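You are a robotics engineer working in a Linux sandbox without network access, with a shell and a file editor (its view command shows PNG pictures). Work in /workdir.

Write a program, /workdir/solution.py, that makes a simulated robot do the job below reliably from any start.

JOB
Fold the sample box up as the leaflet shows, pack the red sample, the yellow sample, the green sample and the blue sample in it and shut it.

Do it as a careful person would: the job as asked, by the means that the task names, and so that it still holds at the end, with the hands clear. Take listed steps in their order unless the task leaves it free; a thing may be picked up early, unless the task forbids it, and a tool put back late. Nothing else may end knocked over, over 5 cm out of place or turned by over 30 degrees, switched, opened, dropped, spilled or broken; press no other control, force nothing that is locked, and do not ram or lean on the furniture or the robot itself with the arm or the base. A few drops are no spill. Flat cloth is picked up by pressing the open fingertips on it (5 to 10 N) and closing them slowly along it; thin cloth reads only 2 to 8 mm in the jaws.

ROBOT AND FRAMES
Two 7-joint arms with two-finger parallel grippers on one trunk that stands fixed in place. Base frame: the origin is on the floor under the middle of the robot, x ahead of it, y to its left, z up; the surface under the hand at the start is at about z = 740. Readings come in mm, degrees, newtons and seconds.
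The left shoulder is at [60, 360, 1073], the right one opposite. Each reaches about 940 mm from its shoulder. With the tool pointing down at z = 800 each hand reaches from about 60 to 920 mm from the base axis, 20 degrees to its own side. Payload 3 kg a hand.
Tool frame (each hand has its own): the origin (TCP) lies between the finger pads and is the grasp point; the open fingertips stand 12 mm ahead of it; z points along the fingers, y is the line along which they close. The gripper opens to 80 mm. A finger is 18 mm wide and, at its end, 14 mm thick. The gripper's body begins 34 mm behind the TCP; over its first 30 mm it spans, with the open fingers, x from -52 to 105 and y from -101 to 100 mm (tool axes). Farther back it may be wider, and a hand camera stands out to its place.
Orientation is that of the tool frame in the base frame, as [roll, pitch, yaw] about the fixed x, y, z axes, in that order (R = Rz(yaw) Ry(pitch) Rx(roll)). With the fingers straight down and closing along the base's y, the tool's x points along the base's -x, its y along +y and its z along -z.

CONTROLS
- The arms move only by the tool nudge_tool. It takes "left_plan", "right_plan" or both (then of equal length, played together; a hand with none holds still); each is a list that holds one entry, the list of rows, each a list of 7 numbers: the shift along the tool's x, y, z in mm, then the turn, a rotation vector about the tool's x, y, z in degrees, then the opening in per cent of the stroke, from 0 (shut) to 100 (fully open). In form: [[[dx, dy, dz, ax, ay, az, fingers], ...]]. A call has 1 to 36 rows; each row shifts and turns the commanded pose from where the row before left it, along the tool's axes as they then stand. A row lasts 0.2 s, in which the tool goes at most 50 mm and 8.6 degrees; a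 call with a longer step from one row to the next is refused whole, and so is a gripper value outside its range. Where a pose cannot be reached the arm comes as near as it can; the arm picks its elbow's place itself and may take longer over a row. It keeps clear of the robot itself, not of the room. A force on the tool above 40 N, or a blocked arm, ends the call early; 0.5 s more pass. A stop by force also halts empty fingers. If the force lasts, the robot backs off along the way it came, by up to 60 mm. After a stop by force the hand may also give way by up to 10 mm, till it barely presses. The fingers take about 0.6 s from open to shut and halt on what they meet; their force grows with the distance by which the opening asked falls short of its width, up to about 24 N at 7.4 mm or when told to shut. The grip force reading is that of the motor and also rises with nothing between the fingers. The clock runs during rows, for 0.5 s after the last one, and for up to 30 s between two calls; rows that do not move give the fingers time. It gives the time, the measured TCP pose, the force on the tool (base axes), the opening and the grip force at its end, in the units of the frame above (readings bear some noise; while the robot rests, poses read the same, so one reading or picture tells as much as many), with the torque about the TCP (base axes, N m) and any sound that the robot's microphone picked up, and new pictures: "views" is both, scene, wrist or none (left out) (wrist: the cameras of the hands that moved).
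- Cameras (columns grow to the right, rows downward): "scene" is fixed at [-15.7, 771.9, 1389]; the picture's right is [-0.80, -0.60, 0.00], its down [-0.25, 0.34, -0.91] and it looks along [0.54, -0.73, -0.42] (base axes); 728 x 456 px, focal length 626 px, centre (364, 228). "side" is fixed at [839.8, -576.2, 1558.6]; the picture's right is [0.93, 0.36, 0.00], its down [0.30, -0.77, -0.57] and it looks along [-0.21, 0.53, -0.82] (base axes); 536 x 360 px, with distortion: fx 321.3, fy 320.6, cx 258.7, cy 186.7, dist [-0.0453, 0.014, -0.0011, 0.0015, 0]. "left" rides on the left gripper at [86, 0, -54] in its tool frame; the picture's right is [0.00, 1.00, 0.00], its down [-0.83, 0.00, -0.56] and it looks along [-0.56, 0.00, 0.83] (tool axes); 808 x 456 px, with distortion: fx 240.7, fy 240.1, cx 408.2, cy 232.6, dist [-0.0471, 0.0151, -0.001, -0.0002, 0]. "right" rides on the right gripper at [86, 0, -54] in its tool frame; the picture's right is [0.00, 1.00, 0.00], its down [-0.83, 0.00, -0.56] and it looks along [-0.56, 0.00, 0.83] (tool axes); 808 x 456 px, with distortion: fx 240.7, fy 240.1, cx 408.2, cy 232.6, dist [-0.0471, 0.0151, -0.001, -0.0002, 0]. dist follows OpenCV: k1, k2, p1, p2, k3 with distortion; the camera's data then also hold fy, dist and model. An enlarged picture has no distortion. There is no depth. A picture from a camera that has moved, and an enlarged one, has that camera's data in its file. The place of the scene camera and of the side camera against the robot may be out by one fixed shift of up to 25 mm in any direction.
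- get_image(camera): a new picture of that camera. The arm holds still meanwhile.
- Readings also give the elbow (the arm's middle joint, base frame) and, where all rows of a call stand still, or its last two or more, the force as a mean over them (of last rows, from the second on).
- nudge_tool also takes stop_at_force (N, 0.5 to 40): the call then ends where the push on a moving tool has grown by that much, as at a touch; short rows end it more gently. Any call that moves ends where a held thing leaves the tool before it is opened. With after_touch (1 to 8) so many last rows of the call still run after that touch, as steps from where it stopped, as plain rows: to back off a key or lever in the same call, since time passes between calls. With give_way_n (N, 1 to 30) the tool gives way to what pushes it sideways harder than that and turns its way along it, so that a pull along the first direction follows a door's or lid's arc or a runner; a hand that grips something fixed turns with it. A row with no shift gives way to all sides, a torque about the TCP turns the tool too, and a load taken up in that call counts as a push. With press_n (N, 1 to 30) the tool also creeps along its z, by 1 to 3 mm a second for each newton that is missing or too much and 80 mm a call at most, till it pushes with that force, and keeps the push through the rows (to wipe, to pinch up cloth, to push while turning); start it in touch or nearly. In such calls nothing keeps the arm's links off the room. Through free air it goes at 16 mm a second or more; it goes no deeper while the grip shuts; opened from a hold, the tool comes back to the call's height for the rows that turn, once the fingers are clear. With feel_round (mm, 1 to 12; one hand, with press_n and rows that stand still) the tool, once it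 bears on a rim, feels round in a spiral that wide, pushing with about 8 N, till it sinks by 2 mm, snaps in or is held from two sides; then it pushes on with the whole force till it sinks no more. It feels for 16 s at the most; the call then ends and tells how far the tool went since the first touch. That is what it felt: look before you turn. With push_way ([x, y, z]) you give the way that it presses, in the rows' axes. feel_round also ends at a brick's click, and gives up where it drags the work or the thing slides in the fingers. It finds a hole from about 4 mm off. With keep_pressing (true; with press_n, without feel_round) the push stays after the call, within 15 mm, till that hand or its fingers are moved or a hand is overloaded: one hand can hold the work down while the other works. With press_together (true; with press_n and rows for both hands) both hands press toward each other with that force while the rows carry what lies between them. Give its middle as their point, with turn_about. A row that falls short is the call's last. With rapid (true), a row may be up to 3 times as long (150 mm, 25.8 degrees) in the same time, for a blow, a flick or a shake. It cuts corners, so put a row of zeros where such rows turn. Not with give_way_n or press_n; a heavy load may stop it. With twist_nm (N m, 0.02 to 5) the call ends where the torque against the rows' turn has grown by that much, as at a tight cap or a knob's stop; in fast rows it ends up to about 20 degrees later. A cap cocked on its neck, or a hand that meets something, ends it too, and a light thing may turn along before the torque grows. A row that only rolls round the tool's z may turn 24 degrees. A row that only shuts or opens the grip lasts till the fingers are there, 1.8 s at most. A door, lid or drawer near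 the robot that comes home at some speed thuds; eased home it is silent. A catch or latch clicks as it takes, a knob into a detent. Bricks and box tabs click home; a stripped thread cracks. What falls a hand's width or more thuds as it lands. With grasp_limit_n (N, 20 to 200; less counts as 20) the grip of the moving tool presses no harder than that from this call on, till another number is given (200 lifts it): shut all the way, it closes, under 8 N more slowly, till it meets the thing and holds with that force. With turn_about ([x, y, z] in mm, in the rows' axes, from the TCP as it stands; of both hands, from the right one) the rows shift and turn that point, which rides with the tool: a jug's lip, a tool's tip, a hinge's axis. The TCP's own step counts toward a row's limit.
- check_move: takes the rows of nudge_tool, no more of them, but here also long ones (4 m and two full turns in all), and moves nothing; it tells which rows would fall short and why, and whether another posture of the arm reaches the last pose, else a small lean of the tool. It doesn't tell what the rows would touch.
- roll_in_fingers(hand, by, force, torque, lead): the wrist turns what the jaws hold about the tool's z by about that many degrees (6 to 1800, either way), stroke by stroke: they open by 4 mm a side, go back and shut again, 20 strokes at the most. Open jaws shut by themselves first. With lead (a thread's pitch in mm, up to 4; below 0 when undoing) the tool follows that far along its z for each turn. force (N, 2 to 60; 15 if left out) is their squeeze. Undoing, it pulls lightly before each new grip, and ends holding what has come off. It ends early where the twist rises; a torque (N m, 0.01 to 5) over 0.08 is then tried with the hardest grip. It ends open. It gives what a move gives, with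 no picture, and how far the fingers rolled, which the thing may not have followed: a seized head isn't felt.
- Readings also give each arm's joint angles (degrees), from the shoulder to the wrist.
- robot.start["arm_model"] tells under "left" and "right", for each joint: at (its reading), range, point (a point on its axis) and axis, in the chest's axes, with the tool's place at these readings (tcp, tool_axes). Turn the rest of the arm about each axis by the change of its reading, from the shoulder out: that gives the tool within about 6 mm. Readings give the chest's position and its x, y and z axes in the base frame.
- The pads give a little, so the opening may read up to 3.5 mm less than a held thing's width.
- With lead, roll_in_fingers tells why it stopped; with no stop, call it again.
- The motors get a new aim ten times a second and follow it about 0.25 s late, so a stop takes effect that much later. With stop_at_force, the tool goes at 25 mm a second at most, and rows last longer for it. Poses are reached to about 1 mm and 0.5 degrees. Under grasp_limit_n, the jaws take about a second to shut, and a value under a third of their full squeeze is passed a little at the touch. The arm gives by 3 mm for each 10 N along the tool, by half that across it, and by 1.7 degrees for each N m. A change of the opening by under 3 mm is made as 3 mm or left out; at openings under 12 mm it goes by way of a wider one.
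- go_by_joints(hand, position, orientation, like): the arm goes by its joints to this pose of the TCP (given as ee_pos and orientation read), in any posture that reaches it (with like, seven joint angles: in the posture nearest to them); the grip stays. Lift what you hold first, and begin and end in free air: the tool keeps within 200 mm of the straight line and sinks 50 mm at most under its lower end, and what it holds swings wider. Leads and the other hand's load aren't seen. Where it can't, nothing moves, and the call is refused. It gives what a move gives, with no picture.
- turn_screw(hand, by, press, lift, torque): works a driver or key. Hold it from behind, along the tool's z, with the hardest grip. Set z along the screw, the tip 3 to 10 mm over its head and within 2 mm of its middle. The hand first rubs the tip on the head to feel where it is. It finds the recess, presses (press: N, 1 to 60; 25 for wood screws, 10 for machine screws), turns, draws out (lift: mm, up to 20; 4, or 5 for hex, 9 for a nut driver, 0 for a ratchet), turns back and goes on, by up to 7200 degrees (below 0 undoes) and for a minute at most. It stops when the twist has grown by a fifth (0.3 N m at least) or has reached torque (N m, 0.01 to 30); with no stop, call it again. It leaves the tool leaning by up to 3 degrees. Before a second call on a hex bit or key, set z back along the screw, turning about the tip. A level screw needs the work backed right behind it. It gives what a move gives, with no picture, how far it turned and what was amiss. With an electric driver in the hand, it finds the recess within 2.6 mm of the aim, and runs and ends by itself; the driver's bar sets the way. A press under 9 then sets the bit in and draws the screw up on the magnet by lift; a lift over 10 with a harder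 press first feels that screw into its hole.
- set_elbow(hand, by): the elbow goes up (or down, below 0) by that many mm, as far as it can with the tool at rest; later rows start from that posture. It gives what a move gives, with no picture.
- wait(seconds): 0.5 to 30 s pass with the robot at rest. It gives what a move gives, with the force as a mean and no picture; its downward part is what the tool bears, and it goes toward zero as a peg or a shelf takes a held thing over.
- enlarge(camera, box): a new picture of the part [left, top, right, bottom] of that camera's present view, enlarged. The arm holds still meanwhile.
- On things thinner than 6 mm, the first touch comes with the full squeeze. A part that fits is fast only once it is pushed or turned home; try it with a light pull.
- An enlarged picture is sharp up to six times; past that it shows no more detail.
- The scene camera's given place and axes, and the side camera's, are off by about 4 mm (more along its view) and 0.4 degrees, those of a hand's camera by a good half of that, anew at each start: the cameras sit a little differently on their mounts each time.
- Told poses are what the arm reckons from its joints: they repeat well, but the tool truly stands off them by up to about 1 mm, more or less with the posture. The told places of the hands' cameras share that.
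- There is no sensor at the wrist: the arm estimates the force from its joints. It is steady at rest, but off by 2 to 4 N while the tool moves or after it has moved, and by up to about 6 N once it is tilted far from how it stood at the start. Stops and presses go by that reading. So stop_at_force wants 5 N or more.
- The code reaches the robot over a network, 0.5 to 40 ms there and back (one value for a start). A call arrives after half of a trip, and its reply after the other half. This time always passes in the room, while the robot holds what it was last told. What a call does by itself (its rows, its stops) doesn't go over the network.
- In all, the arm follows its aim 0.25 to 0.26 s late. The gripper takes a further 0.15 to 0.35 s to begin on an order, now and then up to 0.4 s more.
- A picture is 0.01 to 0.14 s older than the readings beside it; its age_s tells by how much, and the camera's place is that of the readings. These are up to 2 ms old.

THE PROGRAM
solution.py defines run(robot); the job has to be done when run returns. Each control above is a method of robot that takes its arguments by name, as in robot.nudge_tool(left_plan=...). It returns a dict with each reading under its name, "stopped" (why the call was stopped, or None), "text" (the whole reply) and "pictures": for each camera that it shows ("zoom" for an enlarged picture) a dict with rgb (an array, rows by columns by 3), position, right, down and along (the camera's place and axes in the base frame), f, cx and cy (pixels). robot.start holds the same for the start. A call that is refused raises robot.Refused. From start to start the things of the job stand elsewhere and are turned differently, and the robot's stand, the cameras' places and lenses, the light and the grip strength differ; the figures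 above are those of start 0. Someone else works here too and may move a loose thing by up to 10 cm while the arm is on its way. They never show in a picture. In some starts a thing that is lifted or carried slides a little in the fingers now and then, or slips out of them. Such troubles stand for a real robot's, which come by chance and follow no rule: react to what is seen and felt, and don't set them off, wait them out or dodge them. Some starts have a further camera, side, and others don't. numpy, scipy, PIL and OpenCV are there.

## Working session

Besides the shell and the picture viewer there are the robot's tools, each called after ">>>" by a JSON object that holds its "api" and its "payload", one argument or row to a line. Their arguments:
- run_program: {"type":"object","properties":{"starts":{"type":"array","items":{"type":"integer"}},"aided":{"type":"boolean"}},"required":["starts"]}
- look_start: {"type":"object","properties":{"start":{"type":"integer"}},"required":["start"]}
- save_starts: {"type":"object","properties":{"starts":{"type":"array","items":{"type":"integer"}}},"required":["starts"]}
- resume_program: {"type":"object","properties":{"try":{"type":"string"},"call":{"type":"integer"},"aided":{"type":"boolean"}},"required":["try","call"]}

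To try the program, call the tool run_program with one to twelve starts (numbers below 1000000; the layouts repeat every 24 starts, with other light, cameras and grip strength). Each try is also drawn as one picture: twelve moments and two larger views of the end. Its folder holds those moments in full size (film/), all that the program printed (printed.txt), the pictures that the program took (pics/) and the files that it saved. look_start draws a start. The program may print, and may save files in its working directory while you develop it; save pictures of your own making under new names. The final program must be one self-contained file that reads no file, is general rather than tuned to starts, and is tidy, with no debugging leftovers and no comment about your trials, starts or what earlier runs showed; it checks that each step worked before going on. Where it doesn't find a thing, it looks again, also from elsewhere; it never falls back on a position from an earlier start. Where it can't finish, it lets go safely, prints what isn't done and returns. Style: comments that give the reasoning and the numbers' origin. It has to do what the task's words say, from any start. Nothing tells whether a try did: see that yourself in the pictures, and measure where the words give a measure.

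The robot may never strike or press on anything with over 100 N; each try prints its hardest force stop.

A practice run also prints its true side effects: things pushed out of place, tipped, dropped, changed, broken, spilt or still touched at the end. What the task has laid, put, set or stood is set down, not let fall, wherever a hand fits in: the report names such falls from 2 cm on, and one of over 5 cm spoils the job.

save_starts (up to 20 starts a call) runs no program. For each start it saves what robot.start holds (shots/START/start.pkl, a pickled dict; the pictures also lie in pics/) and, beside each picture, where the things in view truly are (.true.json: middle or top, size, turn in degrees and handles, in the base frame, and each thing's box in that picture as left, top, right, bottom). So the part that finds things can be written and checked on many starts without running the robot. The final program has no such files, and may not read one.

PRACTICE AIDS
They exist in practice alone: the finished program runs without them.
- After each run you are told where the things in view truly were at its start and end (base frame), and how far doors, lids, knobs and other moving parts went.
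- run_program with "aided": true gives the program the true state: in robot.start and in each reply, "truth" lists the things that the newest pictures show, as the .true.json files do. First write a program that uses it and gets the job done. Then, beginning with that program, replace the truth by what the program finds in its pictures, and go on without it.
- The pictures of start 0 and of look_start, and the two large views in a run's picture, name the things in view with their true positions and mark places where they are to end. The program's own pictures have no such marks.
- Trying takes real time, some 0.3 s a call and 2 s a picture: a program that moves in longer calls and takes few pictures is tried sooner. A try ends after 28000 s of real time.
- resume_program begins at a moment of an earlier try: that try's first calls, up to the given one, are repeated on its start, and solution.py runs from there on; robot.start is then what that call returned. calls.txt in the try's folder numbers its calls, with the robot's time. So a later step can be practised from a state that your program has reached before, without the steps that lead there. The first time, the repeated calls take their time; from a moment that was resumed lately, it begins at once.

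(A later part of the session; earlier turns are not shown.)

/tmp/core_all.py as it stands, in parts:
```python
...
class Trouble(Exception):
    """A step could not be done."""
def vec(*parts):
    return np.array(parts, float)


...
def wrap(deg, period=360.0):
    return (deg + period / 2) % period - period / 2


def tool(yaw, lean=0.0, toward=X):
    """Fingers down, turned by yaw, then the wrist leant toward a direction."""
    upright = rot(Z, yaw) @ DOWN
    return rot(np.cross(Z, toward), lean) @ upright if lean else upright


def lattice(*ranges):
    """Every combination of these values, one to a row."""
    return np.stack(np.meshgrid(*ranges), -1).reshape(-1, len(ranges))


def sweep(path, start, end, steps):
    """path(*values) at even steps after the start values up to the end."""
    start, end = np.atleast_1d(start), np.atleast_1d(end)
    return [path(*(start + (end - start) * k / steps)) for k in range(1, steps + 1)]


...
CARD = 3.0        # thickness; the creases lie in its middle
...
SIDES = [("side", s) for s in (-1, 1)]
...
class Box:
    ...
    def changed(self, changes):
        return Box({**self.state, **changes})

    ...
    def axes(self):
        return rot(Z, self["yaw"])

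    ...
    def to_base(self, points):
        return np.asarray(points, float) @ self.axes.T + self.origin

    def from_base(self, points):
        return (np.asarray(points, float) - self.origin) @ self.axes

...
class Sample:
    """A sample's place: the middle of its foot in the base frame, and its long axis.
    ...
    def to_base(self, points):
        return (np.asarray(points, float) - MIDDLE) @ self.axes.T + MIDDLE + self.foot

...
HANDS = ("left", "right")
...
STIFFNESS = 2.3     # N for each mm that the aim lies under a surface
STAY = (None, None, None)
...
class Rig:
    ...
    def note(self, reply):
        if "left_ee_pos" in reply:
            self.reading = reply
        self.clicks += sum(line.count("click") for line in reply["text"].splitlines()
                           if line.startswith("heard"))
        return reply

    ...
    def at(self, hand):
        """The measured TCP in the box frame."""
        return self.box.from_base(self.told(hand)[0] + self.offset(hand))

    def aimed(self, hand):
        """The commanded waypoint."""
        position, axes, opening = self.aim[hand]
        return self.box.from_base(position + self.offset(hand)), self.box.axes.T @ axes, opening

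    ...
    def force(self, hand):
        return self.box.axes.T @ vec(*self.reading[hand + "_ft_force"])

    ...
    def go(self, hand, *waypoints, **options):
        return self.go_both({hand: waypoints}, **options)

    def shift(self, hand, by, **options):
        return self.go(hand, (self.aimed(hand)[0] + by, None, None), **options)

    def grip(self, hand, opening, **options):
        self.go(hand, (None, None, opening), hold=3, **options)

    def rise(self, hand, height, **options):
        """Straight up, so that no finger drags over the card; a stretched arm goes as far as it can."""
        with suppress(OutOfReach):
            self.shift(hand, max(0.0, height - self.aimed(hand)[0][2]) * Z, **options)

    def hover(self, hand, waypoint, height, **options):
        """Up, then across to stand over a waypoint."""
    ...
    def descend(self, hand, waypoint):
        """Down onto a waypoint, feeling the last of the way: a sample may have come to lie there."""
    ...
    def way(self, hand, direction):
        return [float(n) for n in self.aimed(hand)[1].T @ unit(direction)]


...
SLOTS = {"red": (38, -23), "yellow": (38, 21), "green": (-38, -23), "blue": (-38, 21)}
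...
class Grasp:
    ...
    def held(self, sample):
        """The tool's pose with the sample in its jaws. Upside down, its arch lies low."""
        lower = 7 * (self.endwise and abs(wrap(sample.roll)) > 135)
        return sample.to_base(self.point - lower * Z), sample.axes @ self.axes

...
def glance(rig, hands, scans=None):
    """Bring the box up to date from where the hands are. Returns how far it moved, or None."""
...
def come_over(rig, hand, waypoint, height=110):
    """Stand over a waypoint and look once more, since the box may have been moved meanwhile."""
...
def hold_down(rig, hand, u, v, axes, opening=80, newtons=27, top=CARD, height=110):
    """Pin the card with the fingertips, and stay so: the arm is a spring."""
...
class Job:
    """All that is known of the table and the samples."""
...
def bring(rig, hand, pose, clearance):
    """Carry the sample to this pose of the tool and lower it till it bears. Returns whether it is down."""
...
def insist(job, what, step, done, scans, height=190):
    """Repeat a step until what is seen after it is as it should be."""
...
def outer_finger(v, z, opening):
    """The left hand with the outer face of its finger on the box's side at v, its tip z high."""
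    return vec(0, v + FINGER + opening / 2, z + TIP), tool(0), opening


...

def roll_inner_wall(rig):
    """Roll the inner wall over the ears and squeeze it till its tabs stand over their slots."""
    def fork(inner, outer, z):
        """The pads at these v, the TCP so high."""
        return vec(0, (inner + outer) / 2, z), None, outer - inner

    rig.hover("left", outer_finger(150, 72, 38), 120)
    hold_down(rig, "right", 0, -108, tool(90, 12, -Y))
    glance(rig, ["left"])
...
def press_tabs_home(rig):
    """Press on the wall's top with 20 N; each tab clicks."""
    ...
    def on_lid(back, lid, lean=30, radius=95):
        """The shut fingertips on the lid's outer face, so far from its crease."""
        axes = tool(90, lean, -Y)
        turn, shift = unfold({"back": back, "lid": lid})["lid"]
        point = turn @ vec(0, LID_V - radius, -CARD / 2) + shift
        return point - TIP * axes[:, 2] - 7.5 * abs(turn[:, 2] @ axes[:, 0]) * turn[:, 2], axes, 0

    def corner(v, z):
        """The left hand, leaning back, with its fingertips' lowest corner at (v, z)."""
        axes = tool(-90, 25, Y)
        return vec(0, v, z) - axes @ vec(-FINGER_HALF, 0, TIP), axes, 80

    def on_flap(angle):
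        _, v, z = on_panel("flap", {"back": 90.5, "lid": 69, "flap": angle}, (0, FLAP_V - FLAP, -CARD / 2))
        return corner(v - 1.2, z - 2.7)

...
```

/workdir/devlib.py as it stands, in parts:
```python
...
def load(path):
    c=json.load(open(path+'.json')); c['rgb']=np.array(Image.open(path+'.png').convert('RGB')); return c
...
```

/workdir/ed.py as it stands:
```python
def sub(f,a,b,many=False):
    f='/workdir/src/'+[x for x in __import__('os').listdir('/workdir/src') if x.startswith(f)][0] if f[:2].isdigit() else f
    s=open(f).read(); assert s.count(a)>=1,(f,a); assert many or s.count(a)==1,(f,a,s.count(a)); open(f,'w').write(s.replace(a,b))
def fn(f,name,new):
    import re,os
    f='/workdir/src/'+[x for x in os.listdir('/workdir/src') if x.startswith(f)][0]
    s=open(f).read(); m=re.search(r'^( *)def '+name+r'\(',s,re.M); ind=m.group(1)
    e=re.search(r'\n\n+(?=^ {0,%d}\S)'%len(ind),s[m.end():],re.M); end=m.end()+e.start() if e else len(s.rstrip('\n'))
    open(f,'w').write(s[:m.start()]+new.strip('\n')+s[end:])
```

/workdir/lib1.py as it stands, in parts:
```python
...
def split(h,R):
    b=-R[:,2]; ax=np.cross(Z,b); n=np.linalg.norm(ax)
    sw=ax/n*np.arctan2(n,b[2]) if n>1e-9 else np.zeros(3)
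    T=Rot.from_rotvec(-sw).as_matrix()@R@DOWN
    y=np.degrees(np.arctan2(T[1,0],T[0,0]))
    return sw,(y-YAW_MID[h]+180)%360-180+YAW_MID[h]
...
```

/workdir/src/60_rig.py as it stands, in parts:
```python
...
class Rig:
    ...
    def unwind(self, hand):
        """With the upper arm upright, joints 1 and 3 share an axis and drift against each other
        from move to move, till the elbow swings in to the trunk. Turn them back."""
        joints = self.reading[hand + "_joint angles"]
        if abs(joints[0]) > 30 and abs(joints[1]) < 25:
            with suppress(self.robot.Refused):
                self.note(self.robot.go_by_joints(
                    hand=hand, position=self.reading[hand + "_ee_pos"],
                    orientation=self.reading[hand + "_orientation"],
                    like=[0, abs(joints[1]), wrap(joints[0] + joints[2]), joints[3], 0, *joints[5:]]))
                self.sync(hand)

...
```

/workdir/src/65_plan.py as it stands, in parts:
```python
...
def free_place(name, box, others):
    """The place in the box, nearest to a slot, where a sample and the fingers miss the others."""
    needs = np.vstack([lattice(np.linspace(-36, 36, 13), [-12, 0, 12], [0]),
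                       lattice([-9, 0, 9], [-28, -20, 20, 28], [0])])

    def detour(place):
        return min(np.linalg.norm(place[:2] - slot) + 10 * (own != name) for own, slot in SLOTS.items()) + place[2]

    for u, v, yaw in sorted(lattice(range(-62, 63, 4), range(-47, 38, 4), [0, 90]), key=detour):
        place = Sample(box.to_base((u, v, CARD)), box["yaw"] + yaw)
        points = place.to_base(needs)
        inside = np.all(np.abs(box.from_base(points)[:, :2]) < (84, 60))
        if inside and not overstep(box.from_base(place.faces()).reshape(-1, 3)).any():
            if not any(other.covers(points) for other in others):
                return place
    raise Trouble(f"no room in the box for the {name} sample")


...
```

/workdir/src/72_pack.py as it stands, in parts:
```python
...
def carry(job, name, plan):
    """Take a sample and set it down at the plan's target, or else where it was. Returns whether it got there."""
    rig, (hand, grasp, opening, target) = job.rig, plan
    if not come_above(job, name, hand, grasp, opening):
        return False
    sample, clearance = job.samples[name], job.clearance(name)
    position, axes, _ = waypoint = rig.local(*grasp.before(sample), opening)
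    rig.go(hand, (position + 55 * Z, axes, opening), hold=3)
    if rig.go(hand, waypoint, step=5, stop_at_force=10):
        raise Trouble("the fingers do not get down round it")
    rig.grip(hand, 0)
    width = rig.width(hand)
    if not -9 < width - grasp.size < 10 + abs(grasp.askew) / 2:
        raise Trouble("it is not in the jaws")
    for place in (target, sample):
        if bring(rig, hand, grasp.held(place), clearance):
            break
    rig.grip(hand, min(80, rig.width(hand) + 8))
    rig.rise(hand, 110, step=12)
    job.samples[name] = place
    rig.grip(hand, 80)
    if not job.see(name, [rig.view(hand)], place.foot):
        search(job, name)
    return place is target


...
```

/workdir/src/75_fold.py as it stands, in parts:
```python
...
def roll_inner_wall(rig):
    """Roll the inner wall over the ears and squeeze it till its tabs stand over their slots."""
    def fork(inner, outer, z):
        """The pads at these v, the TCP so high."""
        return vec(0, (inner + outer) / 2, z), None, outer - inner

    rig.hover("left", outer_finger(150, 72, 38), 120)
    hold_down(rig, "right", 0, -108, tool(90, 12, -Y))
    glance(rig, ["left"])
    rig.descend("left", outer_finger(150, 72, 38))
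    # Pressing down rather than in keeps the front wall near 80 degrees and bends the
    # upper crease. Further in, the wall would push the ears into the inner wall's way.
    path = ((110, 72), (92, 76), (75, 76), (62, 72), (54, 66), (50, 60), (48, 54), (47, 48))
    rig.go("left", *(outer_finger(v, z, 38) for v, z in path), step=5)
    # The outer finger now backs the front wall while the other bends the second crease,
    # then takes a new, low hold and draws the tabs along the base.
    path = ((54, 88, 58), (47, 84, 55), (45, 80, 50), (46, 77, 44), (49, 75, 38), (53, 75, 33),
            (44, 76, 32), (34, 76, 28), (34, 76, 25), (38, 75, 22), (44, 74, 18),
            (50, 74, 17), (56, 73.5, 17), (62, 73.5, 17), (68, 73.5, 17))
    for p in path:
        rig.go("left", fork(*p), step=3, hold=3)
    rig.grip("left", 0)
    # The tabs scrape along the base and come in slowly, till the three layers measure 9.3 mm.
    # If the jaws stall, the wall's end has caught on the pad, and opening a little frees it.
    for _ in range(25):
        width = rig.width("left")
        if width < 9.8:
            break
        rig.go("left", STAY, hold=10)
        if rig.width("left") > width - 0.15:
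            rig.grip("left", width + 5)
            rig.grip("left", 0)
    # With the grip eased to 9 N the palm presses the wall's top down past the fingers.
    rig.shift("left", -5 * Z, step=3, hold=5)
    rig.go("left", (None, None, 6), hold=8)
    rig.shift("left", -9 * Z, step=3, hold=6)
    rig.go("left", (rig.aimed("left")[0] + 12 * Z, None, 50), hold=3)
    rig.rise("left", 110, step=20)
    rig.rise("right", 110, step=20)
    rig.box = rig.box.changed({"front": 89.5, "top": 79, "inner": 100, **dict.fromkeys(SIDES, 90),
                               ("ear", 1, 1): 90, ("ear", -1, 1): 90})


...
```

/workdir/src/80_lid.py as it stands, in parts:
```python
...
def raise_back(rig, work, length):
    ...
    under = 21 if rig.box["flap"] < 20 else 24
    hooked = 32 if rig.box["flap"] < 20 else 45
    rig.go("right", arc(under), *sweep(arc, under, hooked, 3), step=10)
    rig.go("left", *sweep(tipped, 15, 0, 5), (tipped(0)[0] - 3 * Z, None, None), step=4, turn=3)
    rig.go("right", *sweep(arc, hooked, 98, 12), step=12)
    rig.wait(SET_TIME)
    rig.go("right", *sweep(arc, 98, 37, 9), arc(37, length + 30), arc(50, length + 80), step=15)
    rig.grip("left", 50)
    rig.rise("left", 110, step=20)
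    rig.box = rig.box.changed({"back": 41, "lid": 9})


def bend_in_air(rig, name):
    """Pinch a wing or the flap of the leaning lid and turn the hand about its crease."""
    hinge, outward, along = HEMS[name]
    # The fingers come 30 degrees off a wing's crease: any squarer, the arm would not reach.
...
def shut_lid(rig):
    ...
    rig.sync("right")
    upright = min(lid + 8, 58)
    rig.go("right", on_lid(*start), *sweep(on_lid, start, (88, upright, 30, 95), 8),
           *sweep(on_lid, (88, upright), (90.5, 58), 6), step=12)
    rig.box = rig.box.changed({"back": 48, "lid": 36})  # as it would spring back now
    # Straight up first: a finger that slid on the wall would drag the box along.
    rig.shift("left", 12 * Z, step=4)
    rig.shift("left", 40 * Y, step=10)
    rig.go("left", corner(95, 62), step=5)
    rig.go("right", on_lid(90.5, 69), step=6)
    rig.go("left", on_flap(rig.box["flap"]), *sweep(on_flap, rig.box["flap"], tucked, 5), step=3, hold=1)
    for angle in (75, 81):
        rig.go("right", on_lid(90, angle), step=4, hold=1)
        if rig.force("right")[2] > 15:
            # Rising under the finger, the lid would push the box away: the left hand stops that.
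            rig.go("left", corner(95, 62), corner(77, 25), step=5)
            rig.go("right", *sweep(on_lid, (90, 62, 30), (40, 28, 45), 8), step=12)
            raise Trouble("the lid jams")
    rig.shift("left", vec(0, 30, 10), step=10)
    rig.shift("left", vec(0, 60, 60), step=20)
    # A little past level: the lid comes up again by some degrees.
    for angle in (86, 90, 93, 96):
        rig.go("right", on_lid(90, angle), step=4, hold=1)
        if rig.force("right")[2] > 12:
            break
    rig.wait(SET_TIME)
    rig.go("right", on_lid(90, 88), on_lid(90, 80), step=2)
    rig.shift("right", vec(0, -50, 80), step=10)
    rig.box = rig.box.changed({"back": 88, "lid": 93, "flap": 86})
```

```bash
cd /workdir; cat dev.py | head -120; head -5 runs/089_start115/calls.txt | cut -c1-200
```

```text
# ======================= development wrapper (not part of the program) =======================
import pickle, base64, traceback, time, zlib
np.set_printoptions(precision=1, suppress=True, linewidth=220)
SHORT={('side',-1):'NS',('side',1):'FS',('ear',-1,1):'NFE',('ear',1,1):'FFE',('ear',-1,-1):'NBE',('ear',1,-1):'FBE','front':'FW','top':'WT','inner':'IW','back':'BW','lid':'LID','flap':'FL',('wing',-1):'NW',('wing',1):'FWG'}
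TRUE={'right side':'NS','left side':'FS','right front ear':'NFE','left front ear':'FFE','right back ear':'NBE','left back ear':'FBE','front wall':'FW','wall top':'WT','inner wall':'IW','back wall':'BW','lid':'LID','lid flap':'FL','right lid wing':'NW','left lid wing':'FWG'}
class Dev:
    n=0; T={}; rig=None; looks=[]; gap=(99,); trace=False; points={}; t0=time.time(); fmax=(0,)
class Spy:
    def __init__(s,robot): s.r=robot; s.start=robot.start; s.Refused=robot.Refused; s.see(robot.start)
    def see(s,r):
        for t in r.get('truth') or []: Dev.T[t['name'].replace('sample box ','')]=dict(t,n=Dev.n)
    def __getattr__(s,name):
        def call(**k):
            if Dev.trace and name=='nudge_tool': k['views']='wrist'
            r=getattr(s.r,name)(**k)
            Dev.n+=1
            s.see(r)
            if name=='go_by_joints': print(f'  #{Dev.n} unwind',k['hand'],np.round(Dev.rig.reading[k['hand']+'_joint angles'][:3]),'->',np.round(r[k['hand']+'_joint angles'][:3]),r['stopped'] or '')
            if name=='set_elbow' and (VERBOSE or r['stopped']): print(f'  #{Dev.n} elbow',k,np.round(Dev.rig.reading[k['hand']+'_joint angles'][:5]),'->',np.round(r[k['hand']+'_joint angles'][:5]),r['stopped'] or '')
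            if 'left_joint angles' in r: Dev.extra.setdefault('calls',[]).append((Dev.n,name,{k:v for k,v in r.items() if k.startswith(('left_','right_','stopped'))},'other arm' in r['text']))
            if name=='nudge_tool':
                ex=[l for l in r['text'].split('\n') if not l.startswith(('t:','left_','right_','chest','stops so','left joints','right joints','truth','picture','hardest')) and l.strip()]
                if ex and not ('stop_at_force' in k and len(ex)==1): print(f'  #{Dev.n} TXT',[e[:170] for e in ex])
                if Dev.trace:
                    g=Dev.rig; g.reading=r; f=lambda v:','.join(f'{x:.0f}' for x in v)
                    print(f'  #{Dev.n}',*[f"{h[0]}({f(g.at(h))}) F({f(g.force(h))}) w{g.width(h):.0f}" for h in HANDS if h+'_plan' in k],true_line(Dev.trace))
            return r
        return call
def true_line(only=None):
    if 'sample box' not in Dev.T: return ''
    b=Dev.T['sample box']
    return ' '.join(f"{v}{Dev.T[k]['now']:.0f}" for k,v in TRUE.items() if k in Dev.T and Dev.T[k]['n']==Dev.n and abs(Dev.T[k]['now'])>.5 and (only is True or not only or v in only))+f" |{b['centre'][0]:.0f},{b['centre'][1]:.0f},{b['centre'][2]-741:.0f} y{wrap(b['yaw']-180):.0f} t{b['tilt']}"
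def true_state():
    if 'sample box' not in Dev.T: return None
    b=Dev.T['sample box']; inv={v:k for k,v in SHORT.items()}
    return {'x':b['centre'][0],'y':b['centre'][1],'z':740.,'yaw':wrap(b['yaw']-180),**{inv[v]:Dev.T[k]['now'] for k,v in TRUE.items() if k in Dev.T}}
def pack_view(v):
    d={k:x for k,x in v.__dict__.items() if k not in('colour','pale','hands','rgb')}; d['mount']=v.mount.copy()
    d['png']=cv2.imencode('.png',v.rgb)[1]; d['handposes']=v.handposes; return d
_View_init=View.__init__
def _vi(s,picture,mount,own,other): _View_init(s,picture,mount,own,other); s.handposes=(own,other); s.n=Dev.n
View.__init__=_vi
_fit_box=fit_box
def fit_box(box,views,scans):
    t=time.time(); r=_fit_box(box,views,scans); T=true_state()
    Dev.looks.append(dict(n=Dev.n,prior=box.state,views=[pack_view(v) for v in views],scans=scans,fit=r and r.state,truth=T))
    e=r or box; sup=support(e,views)
    line=f"#{Dev.n} look{len(views)} {'ok' if r else 'NONE'} {sup[0]}/{sup[1]} {time.time()-t:.0f}s "
    if T:
        line+=f"d({e['x']-T['x']:.1f},{e['y']-T['y']:.1f},{e['yaw']-T['yaw']:.1f}) "+' '.join(f"{SHORT[k]}{e[k]:.0f}/{T[k]:.0f}" for k in SHORT if k in T and (k in scans or abs(e[k]-T[k])>3))
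    else: line+=f"({e['x']:.1f},{e['y']:.1f},{e['yaw']:.1f}) "+' '.join(f"{SHORT[k]}{e[k]:.0f}" for k in SHORT if k in scans or abs(e[k]-box[k])>3)
    if len(views)>1 or not r or VERBOSE or np.linalg.norm(e.origin-box.origin)>4: print(line)
    return r
_BODY=[block(-22,22,-100,100,-100,-34),block(-32,32,-102,102,-100,-55),block(-52,-28,-17,17,-80,-46),block(74,112,-15,15,-80,-47),block(-48,48,-48,48,-260,-100)]
def hand_gap(a,b):
    pts=np.vstack([HAND_POINTS,finger_points(a[2])])@a[1].T+a[0]; q=(pts-b[0])@b[1]
    S=_BODY+[block(-9,9,s*b[2]/2,s*(b[2]/2+15),-34,12) for s in(-1,1)]
    return min((q@x.normals.T-x.offsets).max(1).min() for x in S)
_paths=Rig.paths
def _p(s,routes,step,turn):
    P=_paths(s,routes,step,turn); n=len(next(iter(P.values())))
    for i in range(n):
        a,b=[(q[0]+s.offset(h),q[1],q[2]) for h in HANDS for q in [P[h][i] if h in P else s.aim[h]]]
        if np.linalg.norm(a[0]-b[0])<330:
            g=min(hand_gap(a,b),hand_gap(b,a))
            if g<Dev.gap[0]: Dev.gap=(g,Dev.n+1)
    return P
Rig.paths=_p
def stage(name):
    f=globals()[name]
    def w(*a,**k):
        job=Dev.job; tag=name+str([x for x in a[1:] if isinstance(x,(int,str,tuple))] or '')
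        Dev.points[Dev.n]=(tag,job_state(job)); Dev.gap=(99,); n0=Dev.n; old=Dev.trace
        if name in TRACE: Dev.trace=TRACE[name]
        print(f'>> #{Dev.n} {tag} t={job.rig.reading["t"]:.0f} real={time.time()-Dev.t0:.0f}')
        try: return f(*a,**k)
        finally:
            Dev.trace=old
            if Dev.gap[0]<12: print('   hand gap',round(Dev.gap[0]),'at',Dev.gap[1])
    globals()[name]=w
def job_state(job):
    g=job.rig; d=dict(box=g.box.state,mount=g.mount,sink=g.sink,aim=g.aim,clicks=g.clicks)
    for k,v in job.__dict__.items():
        if k=='table' and v is not None: d[k]={a:b for a,b in v.__dict__.items() if a in('level','edge','right_end','left_end','heights')}
        elif k=='samples': d[k]={a:b and (b.foot,b.yaw,b.slope,b.roll) for a,b in v.items()}
        elif k=='work' and v is not None: d[k]=v.state
        elif k!='rig': d[k]=v
    return zlib.compress(pickle.dumps(d))
def load_state(job,blob):
    d=pickle.loads(zlib.decompress(base64.b64decode(blob))); g=job.rig
    g.box=Box(d.pop('box')); g.mount=d.pop('mount'); g.sink=d.pop('sink'); g.aim=d.pop('aim'); g.clicks=d.pop('clicks')
    for k,v in d.items():
        if k=='table' and v is not None: job.table=Table.__new__(Table); job.table.__dict__.update(v)
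        elif k=='samples': job.samples={a:b and Sample(*b) for a,b in v.items()}
        elif k=='work' and v is not None: job.work=Box(v)
        else: setattr(job,k,v)
for _n in STAGES:
    if _n in globals(): stage(_n)
_Job_init=Job.__init__
def _ji(s,robot):
    _Job_init(s,robot); Dev.job=s; Dev.rig=s.rig
    if RESUME: load_state(s,RESUME[1]); Dev.n=RESUME[0]
Job.__init__=_ji
_run=run
def run(robot):
    Dev.n=0; Dev.T={}; Dev.looks=[]; Dev.points={}; Dev.t0=time.time(); Dev.extra={}
    try: (globals().get('experiment') or _run)(Spy(robot))
    except Exception: print(traceback.format_exc()[-900:])
    finally:
        print('END',Dev.n,true_line(),f'real={time.time()-Dev.t0:.0f}')
        pickle.dump(dict(looks=Dev.looks,points=Dev.points,extra=Dev.extra,T=Dev.T),open('data.pkl','wb'))
        print('\n'*4000)
_see=Job.see
def _s(job,name,views,near=None):
    t=time.time(); ok=_see(job,name,views,near); T=Dev.T.get(name+' sample'); s=job.samples.get(name)
    Dev.extra.setdefault('sees',[]).append(dict(n=Dev.n,name=name,views=[pack_view(v) for v in views],box=job.rig.box.state,ok=ok,fit=s and (s.foot,s.yaw),truth=T))
    if ok and (s.roll or s.slope or (T and T['tilt']>10)) and views[0].pose()[0][2]<1200 and np.linalg.norm(s.foot-views[0].pose()[0])<450: print(f'#{Dev.n} see{len(views)} {name}',s.foot+MIDDLE,f'yaw{s.yaw:.0f} slope{s.slope:.0f} roll{wrap(s.roll):.0f}',T and (T['centre'],T['yaw'],T['tilt']))
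    elif len(views)==2 and near is not None and (not ok or not T or np.linalg.norm(s.foot[:2]-T['centre'][:2])<25): pass
    elif not ok: print(f'#{Dev.n} see {name} NONE')
1 1.5 s nudge_tool
2 1.5 s get_image
3 1.6 s get_image
4 5.9 s nudge_tool
5 6.0 s get_image
```

```bash
cd /workdir; cat > /tmp/p.py <<'E'
import sys,glob,pickle; sys.path.insert(0,'/workdir')
from core import *
from collections import Counter
T=Counter(); N=0
for d in sorted(glob.glob('/workdir/runs/089*/data.pkl')+glob.glob('/workdir/runs/084*/data.pkl')):
    D=pickle.load(open(d,'rb')); C=D['extra']['calls']; P=sorted(D['points']); N+=1
    tt={int(l.split()[0]):float(l.split()[1]) for l in open(d.replace('data.pkl','calls.txt')) if l[0].isdigit()}
    row=[]
    for i,(n,name,r,_) in enumerate(C[1:],1):
        st=[D['points'][k][0] for k in P if k<n][-1:]
        st=st[0].split('[')[0] if st else ''
        p=C[i-1][2]
        for h in HANDS:
            if p[h+'_ft_force'][2]>14 and r[h+'_ft_force'][2]>14 and p[h+'_ee_pos'][2]<765: T[st]+=tt[n]-tt[C[i-1][0]]
        if st=='roll_inner_wall' and r['left_ee_pos'][2]<810: row.append(f"{r['right_ft_force'][2]:.0f}"+('!' if r['stopped'] else ''))
    print(d.split('/')[-2][4:],' '.join(row))
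print({k:round(v/N) for k,v in T.items()}, round(sum(T.values())/N))
E
python3 /tmp/p.py
```

```text
start48 28 28 28 28 28 28 28 28 28 28 28 28 28 28 28 28 28 28 27 28 27 28 26 27
start50 25 25 25 25 25 25 2! -1! -2! -2! -2! -1 -2 -2 -2 -1 -1 -1! -2 -2 -2 -2 -1 -1 -1 -0 -0 -1 -1 -2 -1 -1
start52 26 26 26 26 26 26 26 26 26 26 2! 4 2! 1! 2 1 2 1 1 1 1 2 1 1
start53 27 27 27 27 27 27 27 27 27 27 27 27 27 27 27 26 26 26 26 25 26
start54 27 27 27 27 27 27 26 27 27 27 27 3! 5 4 5 4 4 4 3 4 3 4
start56 25 28 27 27 27 27 23 23 23 24 24 2! 4 4 3 3 2 2 2 2 1 2
start58 26 26 26 26 26 26 26 26 26 26 26 26 26 26 3! 4 3 3 3 3 2 3
start59 26 26 26 26 26 26 25 26 26 26 26 26 25 25 25 24 24 24 24 23 24
start60 25 25 25 25 25 25 3! 3 3 3 3 3 3! 1 -0 -1 -1 1 1 1 1 0 1
start61 26 26 26 26 26 26 26 26 26 27 27 5! 4 5 4 5 4 4 3 3 1 2
start64 27 27 27 26 26 26 26 27 27 27 27 27 27 26 25 25 25 24 25 23 24
start68 25 24 24 24 24 24 24 24 24 24 24 24 26 26 26 25 25 25 24 25 23 24
start100 26 25 25 25 25 26 2! 2 2 2 2 3 3! 0 1! 0! 0 0 0 0 -0 0 1 1 1 1 -0 -0 -0 -0 -0 0
start101 26 26 25 25 25 25 25 25 25 25 25 3! 5 4 4 4 3 3 3 3 1 5
start104 28 27 27 27 27 27 3! -0! -1! -1 -0 0 0 -1 -1! -1! -1 -0 -0! -0 -0 -0 1 -0 -0 -1 -1
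start106 28 28 28 28 28 28 4! 4 5 5 5 2! 1 1! 1 1 1 1! 1 1 2 1 2 1 1
start107 25 25 25 25 25 2! 3 -0! -1 -1 -1 -1 -2 -1! -1 -1! -1 -1! -0 -1! -1 -1 -1 -1 -0 -1 -2
start108 28 27 28 27 27 27 28 27 28 27 28 28 28 27 27 28 27 27 27 26 27
start109 27 27 27 27 26 27 27 27 27 27 27 27 27 26 27 26 26 26 26 25 26 24 26
start112 24 24 24 24 24 24 -0! -2! -2 -2 -1 -1 -0 0 2 3 2 2 2 3 2 3 2 -1! -2 -2 -2 -2 -2
start113 28 27 27 27 27 27 27 27 27 27 27 5! 4 1! 1 1 0! 1 1 1 1 1 1 1
start115 26 26 26 26 26 26 26 26 26 26 26 2! 0! -0 -0! 0 -0! -0 -0 -0 -0 -1 -0 1! -0
start116 27 27 27 27 27 27 27 27 27 27 27 27 26 26 26 26 26 25 26 24 26
start98 27 27 27 26 26 26 27 27 27 27 27 27 27 26 26 3! 4
{'raise_side': 81, 'turn_ear': 77, 'lift_inner_wall': 17, 'raise_front': 21, 'roll_inner_wall': 32, 'bend_in_air': 49, 'crease_on_table': 66, 'drag_blank': 0, 'turn_blank': 0} 343
```

```bash
cd /workdir; grep -h -c "heard" runs/089*/printed.txt | tr '\n' ' '; grep -h "heard" runs/089*/printed.txt runs/084*/printed.txt | sed 's/#[0-9]*//' | sort | uniq -c | cut -c1-200; grep -v '^\s*$' runs/089_start100/printed.txt | grep -v "look2 ok\|unwind\|left the tool\|hand gap" | cut -c1-200
```

```text
1 1 1 1 1 1 1 1 1 1 1 0       1    TXT ['heard: click, click', 'stopped in row 3 (left hand): the held thing left the tool; the commanded pose is now the measured one']
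     22    TXT ['heard: click, click']
>> #0 survey t=0 real=0
   edge552 ends -480 232
>> #28 drag_blank t=44 real=61
>> #44 turn_blank t=79 real=104
>> #69 turn_blank t=123 real=163
>> #102 raise_side[1] t=183 real=226
>> #131 raise_side[-1] t=249 real=319
>> #160 turn_ear[-1, -1] t=319 real=422
>> #185 turn_ear[1, -1] t=373 real=485
>> #210 turn_ear[-1, 1] t=423 real=548
>> #234 turn_ear[1, 1] t=471 real=607
>> #259 lift_inner_wall t=524 real=667
>> #280 lift_inner_wall t=571 real=719
>> #301 raise_front t=617 real=776
>> #322 roll_inner_wall t=665 real=832
  #363 TXT ['heard: click, click']
>> #372 drag_blank t=761 real=995
>> #388 raise_back t=788 real=1027
>> #411 bend_in_air[('wing', 1)] t=849 real=1142
>> #433 bend_in_air[('wing', -1)] t=896 real=1213
>> #454 bend_in_air['flap'] t=944 real=1266
>> #475 crease_on_table['flap'] t=990 real=1328
>> #497 crease_on_table[('wing', 1)] t=1040 real=1386
>> #519 crease_on_table[('wing', -1)] t=1092 real=1448
>> #541 raise_back t=1143 real=1513
>> #564 pack['red'] t=1202 real=1630
   right cost0 askew0 aside0 lean0 open50 (603,106)->(658,-172,180)
   off [-2.2 -0.9 14.4] 0 tilt 0 BW46 |620,-148,0 y0 t0
>> #593 pack['yellow'] t=1263 real=1718
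   left cost0 askew0 aside0 lean0 open50 (763,136)->(658,-128,180)
   off [ 2.7  1.1 14.4] 0 tilt 0 BW46 |620,-148,0 y0 t0
>> #622 pack['green'] t=1324 real=1794
   left cost0 askew0 aside0 lean0 open50 (632,211)->(582,-172,180)
#639 look1 NONE 83/146 2s d(0.1,-0.9,0.3) NS85/90 LID9/4 FWG100/96
   off [ 48.8 383.1  11.4] -55 tilt 0  |620,-148,0 y0 t0
   left cost0 askew0 aside0 lean0 open50 (629,212)->(583,-172,180)
#672 look1 NONE 64/163 3s d(0.4,-1.0,0.4) NS85/90 LID7/4 FWG101/96
   off [ 47.5 384.2  11.4] -55 tilt 0  |620,-148,0 y0 t0
   left cost0 askew0 aside0 lean0 open50 (629,213)->(582,-172,180)
#705 look1 NONE 72/147 2s d(0.3,-1.2,0.3) NS85/90 FWG101/96
   off [ 48.6 385.4  11.4] -56 tilt 0  |620,-148,0 y0 t0
   left cost0 askew0 aside0 lean0 open50 (629,214)->(582,-173,180)
#738 look1 NONE 79/148 1s d(0.3,-1.5,0.3) NS85/90 FWG101/96
   off [ 48.6 386.6  11.4] -56 tilt 0  |620,-148,0 y0 t0
   left cost0 askew0 aside0 lean0 open50 (629,214)->(582,-173,180)
#771 look1 NONE 69/145 2s d(0.2,-1.5,0.3) NS85/90 FWG101/96
   off [ 49.7 385.6  11.4] -57 tilt 0  |620,-148,0 y0 t0
   left cost0 askew0 aside0 lean0 open50 (631,214)->(582,-173,180)
#804 look1 NONE 76/158 1s d(-0.0,-1.7,0.3) NS85/90 FWG101/96
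   off [ 50.9 386.9  11.4] -57 tilt 0  |620,-148,0 y0 t0
   left cost0 askew0 aside0 lean0 open50 (633,214)->(582,-173,180)
#837 look1 NONE 81/145 1s d(0.2,-1.8,0.3) NS85/90 FWG101/96
   off [ 51.7 387.9  11.4] -57 tilt 0  |620,-148,0 y0 t0
   left cost0 askew0 aside0 lean0 open50 (633,215)->(582,-173,180)
#870 look1 NONE 80/145 1s d(0.1,-1.7,0.3) NS85/90 FWG101/96
   off [ 52.8 386.9  11.4] -57 tilt 0  |620,-148,0 y0 t0
   left cost0 askew0 aside0 lean0 open50 (633,215)->(582,-173,180)
#903 look1 NONE 82/147 2s d(-0.1,-1.4,0.3) NS85/90 FWG101/96
   off [ 3.   1.6 14.4] 1 tilt 0 BW45 |620,-148,0 y0 t0
>> #915 pack['blue'] t=1926 real=2520
   left cost12 askew-30 aside-12 lean46 open80 (921,164)->(712,57,0)
   off [ 9.   2.  14.4] 1 tilt 0  |620,-148,0 y0 t0
   left cost0 askew0 aside0 lean0 open50 (719,57)->(582,-129,0)
   off [ 3.   2.8 14.4] 0 tilt 0 BW45 |620,-148,0 y0 t0
>> #972 shut_lid t=2041 real=2646
#975 look1 NONE 110/218 2s d(0.3,-1.5,0.3) NS85/90 FWG101/96
The box is folded, packed and shut.
END 1003 NS90 NBE89 FBE89 WT81 IW98 BW87 LID94 FL86 NW94 FWG96 |621,-148,0 y0 t0 real=2756
```

```bash
cd /workdir; cp -r src /tmp/src_ctx14_0; cat ed.py; cat > /tmp/ed1.py <<'E'
import sys; sys.path.insert(0,'/workdir')
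from ed import *
sub('60','''        from move to move, till the elbow swings in to the trunk. Turn them back."""
        joints = self.reading[hand + "_joint angles"]
        if abs(joints[0]) > 30 and abs(joints[1]) < 25:''','''        from move to move, till the elbow swings in toward the other arm. Turn them back."""
        joints = self.reading[hand + "_joint angles"]
        if abs(joints[0]) > 30 and joints[1] < 25:''')
sub('60','like=[0, abs(joints[1]), wrap(','like=[0, 0, wrap(')

sub('65','''    needs = np.vstack([lattice(np.linspace(-36, 36, 13), [-12, 0, 12], [0]),
                       lattice([-9, 0, 9], [-28, -20, 20, 28], [0])])

    def detour(place):
        return min(np.linalg.norm(place[:2] - slot) + 10 * (own != name) for own, slot in SLOTS.items()) + place[2]

    for u, v, yaw in sorted(lattice(range(-62, 63, 4), range(-47, 38, 4), [0, 90]), key=detour):
        place = Sample(box.to_base((u, v, CARD)), box["yaw"] + yaw)
        points = place.to_base(needs)
''','''    def detour(option):
        """It is worth a few millimetres to keep 3 mm off the end of the next sample."""
        *point, yaw, gap = option
        slots = (np.linalg.norm(vec(*point) - slot) + 10 * (own != name) for own, slot in SLOTS.items())
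        return min(slots) + yaw + 8 * (gap == 0)

    for u, v, yaw, gap in sorted(lattice(range(-62, 63, 2), range(-47, 38, 4), [0, 90], [3, 0]), key=detour):
        place = Sample(box.to_base((u, v, CARD)), box["yaw"] + yaw)
        points = place.to_base(np.vstack([lattice(np.linspace(-36 - gap, 36 + gap, 13), [-12, 0, 12], [0]),
                                          lattice([-9, 0, 9], [-28, -20, 20, 28], [0])]))
''')

sub('72','''    for place in (target, sample):
        if bring(rig, hand, grasp.held(place), clearance):
            break
''','''    # Held a little off its middle, it may land on the end of its neighbour: try further out.
    outward = np.sign(rig.box.from_base(target.foot)[0]) * rig.box.axes[:, 0]
    places = [Sample(target.foot + further * outward, target.yaw, 0, target.roll) for further in (0, 3, 6)]
    for place in places + [sample]:
        if bring(rig, hand, grasp.held(place), clearance):
            break
''')
sub('72','return place is target','return place is not sample')

fn('75','roll_inner_wall','''def fork(inner, outer, z):
    """The left hand with its pads at these v, its TCP so high."""
    return vec(0, (inner + outer) / 2, z), tool(0), outer - inner


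def squeeze_front(rig):
    """Take a low hold of the rolled wall and draw its tabs along the base, till they stand over their slots."""
    for p in ((34, 76, 28), (34, 76, 25), (38, 75, 22), (44, 74, 18),
              (50, 74, 17), (56, 73.5, 17), (62, 73.5, 17), (68, 73.5, 17)):
        rig.go("left", fork(*p), step=3, hold=3)
    rig.grip("left", 0)
    # The tabs scrape along and come in slowly, till the three layers measure 9.3 mm.
    # If the jaws stall, the wall's end has caught on the pad, and opening a little frees it.
    for _ in range(25):
        width = rig.width("left")
        if width < 9.8:
            break
        rig.go("left", STAY, hold=10)
        if rig.width("left") > width - 0.15:
            rig.grip("left", width + 5)
            rig.grip("left", 0)
    # With the grip eased to 9 N the palm presses the wall's top down past the fingers.
    rig.shift("left", -5 * Z, step=3, hold=5)
    rig.go("left", (None, None, 6), hold=8)
    rig.shift("left", -9 * Z, step=3, hold=6)
    rig.go("left", (rig.aimed("left")[0] + 12 * Z, None, 50), hold=3)
    rig.rise("left", 110, step=20)


def roll_inner_wall(rig):
    """Roll the inner wall over the ears and down inside the front wall."""
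    rig.hover("left", outer_finger(150, 72, 38), 120)
    hold_down(rig, "right", 0, -108, tool(90, 12, -Y))
    glance(rig, ["left"])
    rig.descend("left", outer_finger(150, 72, 38))
    # Pressing down rather than in keeps the front wall near 80 degrees and bends the
    # upper crease. Further in, the wall would push the ears into the inner wall's way.
    path = ((110, 72), (92, 76), (75, 76), (62, 72), (54, 66), (50, 60), (48, 54), (47, 48))
    rig.go("left", *(outer_finger(v, z, 38) for v, z in path), step=5)
    # The outer finger now backs the front wall while the other bends the second crease.
    for p in ((54, 88, 58), (47, 84, 55), (45, 80, 50), (46, 77, 44), (49, 75, 38), (53, 75, 33)):
        rig.go("left", fork(*p), step=3, hold=3)
    # From here on the jaws hold the box, and would drag it from under the pinning hand.
    rig.shift("right", max(0, rig.force("right")[2] - 2) / STIFFNESS * Z, step=4)
    rig.go("left", fork(44, 76, 32), step=3, hold=3)
    squeeze_front(rig)
    rig.rise("right", 110, step=20)
    rig.box = rig.box.changed({"front": 89.5, "top": 79, "inner": 100, **dict.fromkeys(SIDES, 90),
                               ("ear", 1, 1): 90, ("ear", -1, 1): 90})
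''')
sub('75','''    rig.rise("left", 110, step=20)
    rig.box = rig.box.changed({"top": 87, "inner": 92})
''','''    rig.rise("left", 110, step=20)
    rig.box = rig.box.changed({"top": 87, "inner": 92})
    if not rig.clicks:  # the tabs stand beside their slots
        come_over(rig, "left", fork(30, 82, 30), 110)
        rig.descend("left", fork(30, 82, 30))
        squeeze_front(rig)
''')

sub('80','''    rig.go("left", corner(95, 62), step=5)
    rig.go("right", on_lid(90.5, 69), step=6)
    rig.go("left", on_flap(rig.box["flap"]), *sweep(on_flap, rig.box["flap"], tucked, 5), step=3, hold=1)
    for angle in (75, 81):
        rig.go("right", on_lid(90, angle), step=4, hold=1)
        if rig.force("right")[2] > 15:
            # Rising under the finger, the lid would push the box away: the left hand stops that.
            rig.go("left", corner(95, 62), corner(77, 25), step=5)
            rig.go("right", *sweep(on_lid, (90, 62, 30), (40, 28, 45), 8), step=12)
            raise Trouble("the lid jams")
''','''    try:
        rig.go("left", corner(95, 62), step=5)
        rig.go("right", on_lid(90.5, 69), step=6)
        rig.go("left", on_flap(rig.box["flap"]), *sweep(on_flap, rig.box["flap"], tucked, 5), step=3, hold=1)
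        if rig.at("left")[1] > on_flap(tucked)[0][1] + 5:
            raise Trouble("the flap is not tucked in")
        for angle in (75, 81):
            rig.go("right", on_lid(90, angle), step=4, hold=1)
            if rig.force("right")[2] > 15:
                raise Trouble("the lid jams")
    except Trouble:
        # Rising under the finger, the lid would push the box away: the left hand stops that.
        rig.go("left", corner(95, 62), corner(77, 25), step=5)
        rig.go("right", *sweep(on_lid, (90, 62, 30), (40, 28, 45), 8), step=12)
        raise
''')
E
python3 /tmp/ed1.py; cat src/10*; grep -n "class Sample" -A45 src/50*; cat build.py
```

```text
def sub(f,a,b,many=False):
    f='/workdir/src/'+[x for x in __import__('os').listdir('/workdir/src') if x.startswith(f)][0] if f[:2].isdigit() else f
    s=open(f).read(); assert s.count(a)>=1,(f,a); assert many or s.count(a)==1,(f,a,s.count(a)); open(f,'w').write(s.replace(a,b))
def fn(f,name,new):
    import re,os
    f='/workdir/src/'+[x for x in os.listdir('/workdir/src') if x.startswith(f)][0]
    s=open(f).read(); m=re.search(r'^( *)def '+name+r'\(',s,re.M); ind=m.group(1)
    e=re.search(r'\n\n+(?=^ {0,%d}\S)'%len(ind),s[m.end():],re.M); end=m.end()+e.start() if e else len(s.rstrip('\n'))
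    open(f,'w').write(s[:m.start()]+new.strip('\n')+s[end:])
# ---------------------------------------------------------------------------
# Geometry helpers (mm and degrees throughout)
# ---------------------------------------------------------------------------

X, Y, Z = np.eye(3)
DOWN = np.diag([-1.0, 1.0, -1.0])  # fingers straight down, closing along y


class Trouble(Exception):
    """A step could not be done."""


def vec(*parts):
    return np.array(parts, float)


def unit(v):
    v = np.asarray(v, float)
    return v / np.linalg.norm(v)


def cos_sin(deg):
    return np.cos(np.radians(deg)), np.sin(np.radians(deg))


def rot(axis, deg):
    x, y, z = unit(axis)
    k = np.array([[0, -z, y], [z, 0, -x], [-y, x, 0]])
    c, s = cos_sin(deg)
    return np.eye(3) + s * k + (1 - c) * k @ k


def wrap(deg, period=360.0):
    return (deg + period / 2) % period - period / 2


def tool(yaw, lean=0.0, toward=X):
    """Fingers down, turned by yaw, then the wrist leant toward a direction."""
    upright = rot(Z, yaw) @ DOWN
    return rot(np.cross(Z, toward), lean) @ upright if lean else upright


def lattice(*ranges):
    """Every combination of these values, one to a row."""
    return np.stack(np.meshgrid(*ranges), -1).reshape(-1, len(ranges))


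def sweep(path, start, end, steps):
    """path(*values) at even steps after the start values up to the end."""
    start, end = np.atleast_1d(start), np.atleast_1d(end)
    return [path(*(start + (end - start) * k / steps)) for k in range(1, steps + 1)]


class Solid:
    """A convex prism: an outline in its own x-y plane between two heights."""

    def __init__(self, outline, low, high):
        outline = np.array(outline, float)
        side = np.roll(outline, -1, 0) - outline
        if np.sum(outline[:, 0] * side[:, 1] - outline[:, 1] * side[:, 0]) < 0:
            outline = outline[::-1]
            side = np.roll(outline, -1, 0) - outline
        out = np.c_[side[:, 1], -side[:, 0]] / np.linalg.norm(side, axis=1)[:, None]
        self.outline = outline
        self.normals = np.vstack([Z, -Z, np.c_[out, np.zeros(len(out))]])
        self.offsets = np.r_[high, -low, np.sum(out * outline, 1)]
        self.cut = np.zeros(len(self.normals), bool)  # faces that are cut edges of card

    def holds(self, points):
        return np.all(points @ self.normals.T <= self.offsets, 1)

    def hit(self, eye, rays):
        """How far along each ray it is entered (inf: missed), and by which face."""
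        speed = rays @ self.normals.T
        speed[np.abs(speed) < 1e-9] = 1e-9
        reach = (self.offsets - self.normals @ eye) / speed
        entering = np.where(speed < 0, reach, -np.inf)
        enter = entering.max(1)
        leave = np.where(speed > 0, reach, np.inf).min(1)
        return np.where((enter < leave) & (enter > 0), enter, np.inf), entering.argmax(1)


def block(x0, x1, y0, y1, z0, z1):
    return Solid([(x0, y0), (x1, y0), (x1, y1), (x0, y1)], z0, z1)
24:class Sample:
25-    """A sample's place: the middle of its foot in the base frame, and its long axis.
26-
27-    One that has fallen may also slope along that axis and be rolled about it, both
28-    about its middle.
29-    """
30-
31-    def __init__(self, foot, yaw, slope=0.0, roll=0.0):
32-        self.foot, self.yaw, self.slope, self.roll = np.asarray(foot, float), yaw, slope, roll
33-        self.axes = rot(Z, yaw) @ rot(Y, slope)
34-
35-    def to_base(self, points):
36-        return (np.asarray(points, float) - MIDDLE) @ self.axes.T + MIDDLE + self.foot
37-
38-    def covers(self, points):
39-        local = (points - self.foot) @ rot(Z, self.yaw)
40-        return np.any(np.all(np.abs(local[:, :2]) < (SAMPLE_LENGTH / 2 - 1, SAMPLE_WIDTH / 2 - 1), 1))
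41-
42-    def faces(self, grow=1.0):
43-        return self.to_base(MIDDLE + grow * (SHELL - MIDDLE) @ rot(X, self.roll).T)
44-
45-    def outline(self, view, grow=1.0):
46-        return cv2.convexHull(view.project(self.faces(grow)).reshape(-1, 2).astype(np.float32))[:, 0]
47-
48-    def moved(self, step):
49-        """Shifted along, across and up, then turned in yaw, slope and roll."""
50-        return Sample(self.foot + rot(Z, self.yaw) @ step[:3], *(step[3:] + (self.yaw, self.slope, self.roll)))
51-
52-    def reversed(self):
53-        """The same place, counted from the other end."""
54-        return Sample(self.foot, self.yaw + 180, -self.slope, -self.roll)
55-
56-
57-def paint_votes(view, name, box):
58-    """For each pixel, how well it suits this sample's paint and how well its lining, from -1 to 1.
59-
60-    The limits part the paints from their look-alikes: the tan table and the brown cut
61-    edges (yellow), the pale green bench next door, and the floor, half as bright as blue.
62-    The lining has a tenth more blue than red, which card has not, even in shade.
63-    """
64-    hue, saturation, value = cv2.split(cv2.cvtColor(view.colour, cv2.COLOR_RGB2HSV))
65-    red, green, blue = cv2.split(view.colour)
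66-    limits = {"red": (14, 0.35, 0.25), "yellow": (14, 0.48, 0.45), "green": (28, 0.33, 0.25), "blue": (14, 0.38, 0.55)}
67-    paints = {other: (np.abs(wrap(hue - HUES[other])) < spread) & (saturation > vivid) & (value > bright)
68-              for other, (spread, vivid, bright) in limits.items()}
69-    lining = (blue > 1.06 * red) & (blue > 1.02 * green) & (saturation < 0.33) & (value < 0.7)
#!/usr/bin/env python3
"""build.py [final] [--resume RUN CALL] [--exp FILE] [--trace name=A,B ...] [-v]"""
import sys,glob,pickle,base64,py_compile
a=sys.argv[1:]
src='\n\n'.join(open(f).read().rstrip('\n')+'\n' for f in sorted(glob.glob('/workdir/src/*.py')))
src=src.replace('import Rotation\n\n\n#','import Rotation\n\n#')
if 'final' not in a:
    res=None; tr={}; ex=''
    if '--resume' in a:
        i=a.index('--resume'); P=pickle.load(open(glob.glob(f'/workdir/runs/{a[i+1]}*/data.pkl')[0],'rb'))['points']; n=int(a[i+2])
        res=(n,base64.b64encode(P[n][1]).decode()); print('resume at',n,P[n][0])
    if '--exp' in a: ex=open(a[a.index('--exp')+1]).read()
    for x in a:
        if '=' in x: k,v=x.split('='); tr[k]=v.split(',') if v else True
    st='survey drag_blank turn_blank raise_side turn_ear lift_inner_wall raise_front roll_inner_wall press_tabs_home raise_back bend_in_air crease_on_table pack shut_lid'.split()
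    src+=f'\nRESUME={res!r}\nTRACE={tr!r}\nVERBOSE={"-v" in a}\nSTAGES={st!r}\n'+open('/workdir/dev.py').read()+ex
open('/workdir/solution.py','w').write(src); py_compile.compile('/workdir/solution.py',doraise=True); print(len(src.splitlines()),'lines')
```

```bash
cd /workdir; python3 - <<'E'
from ed import *
sub('65','[0, 90], [3, 0]), key=detour)','[0, 90], [4, 0]), key=detour)')
sub('65','It is worth a few millimetres to keep 3 mm off the end of the next sample.','It is worth a few millimetres to leave a gap to the end of the next sample.')
E
cat /tmp/e3.py; cat > /tmp/e10.py <<'E'

def experiment(robot):
    job=Job(robot); rig=job.rig
    insist(job, "locking the front wall", lambda: press_tabs_home(rig), lambda: rig.clicks > 0, {})
E
./build.py --exp /tmp/e10.py --resume 089_start98 362 press_tabs_home=FW,WT,IW
```

```text
def experiment(robot):
    job=Job(robot); rig=job.rig
    pack_all(job); shut(job)
resume at 362 press_tabs_home
2461 lines
```

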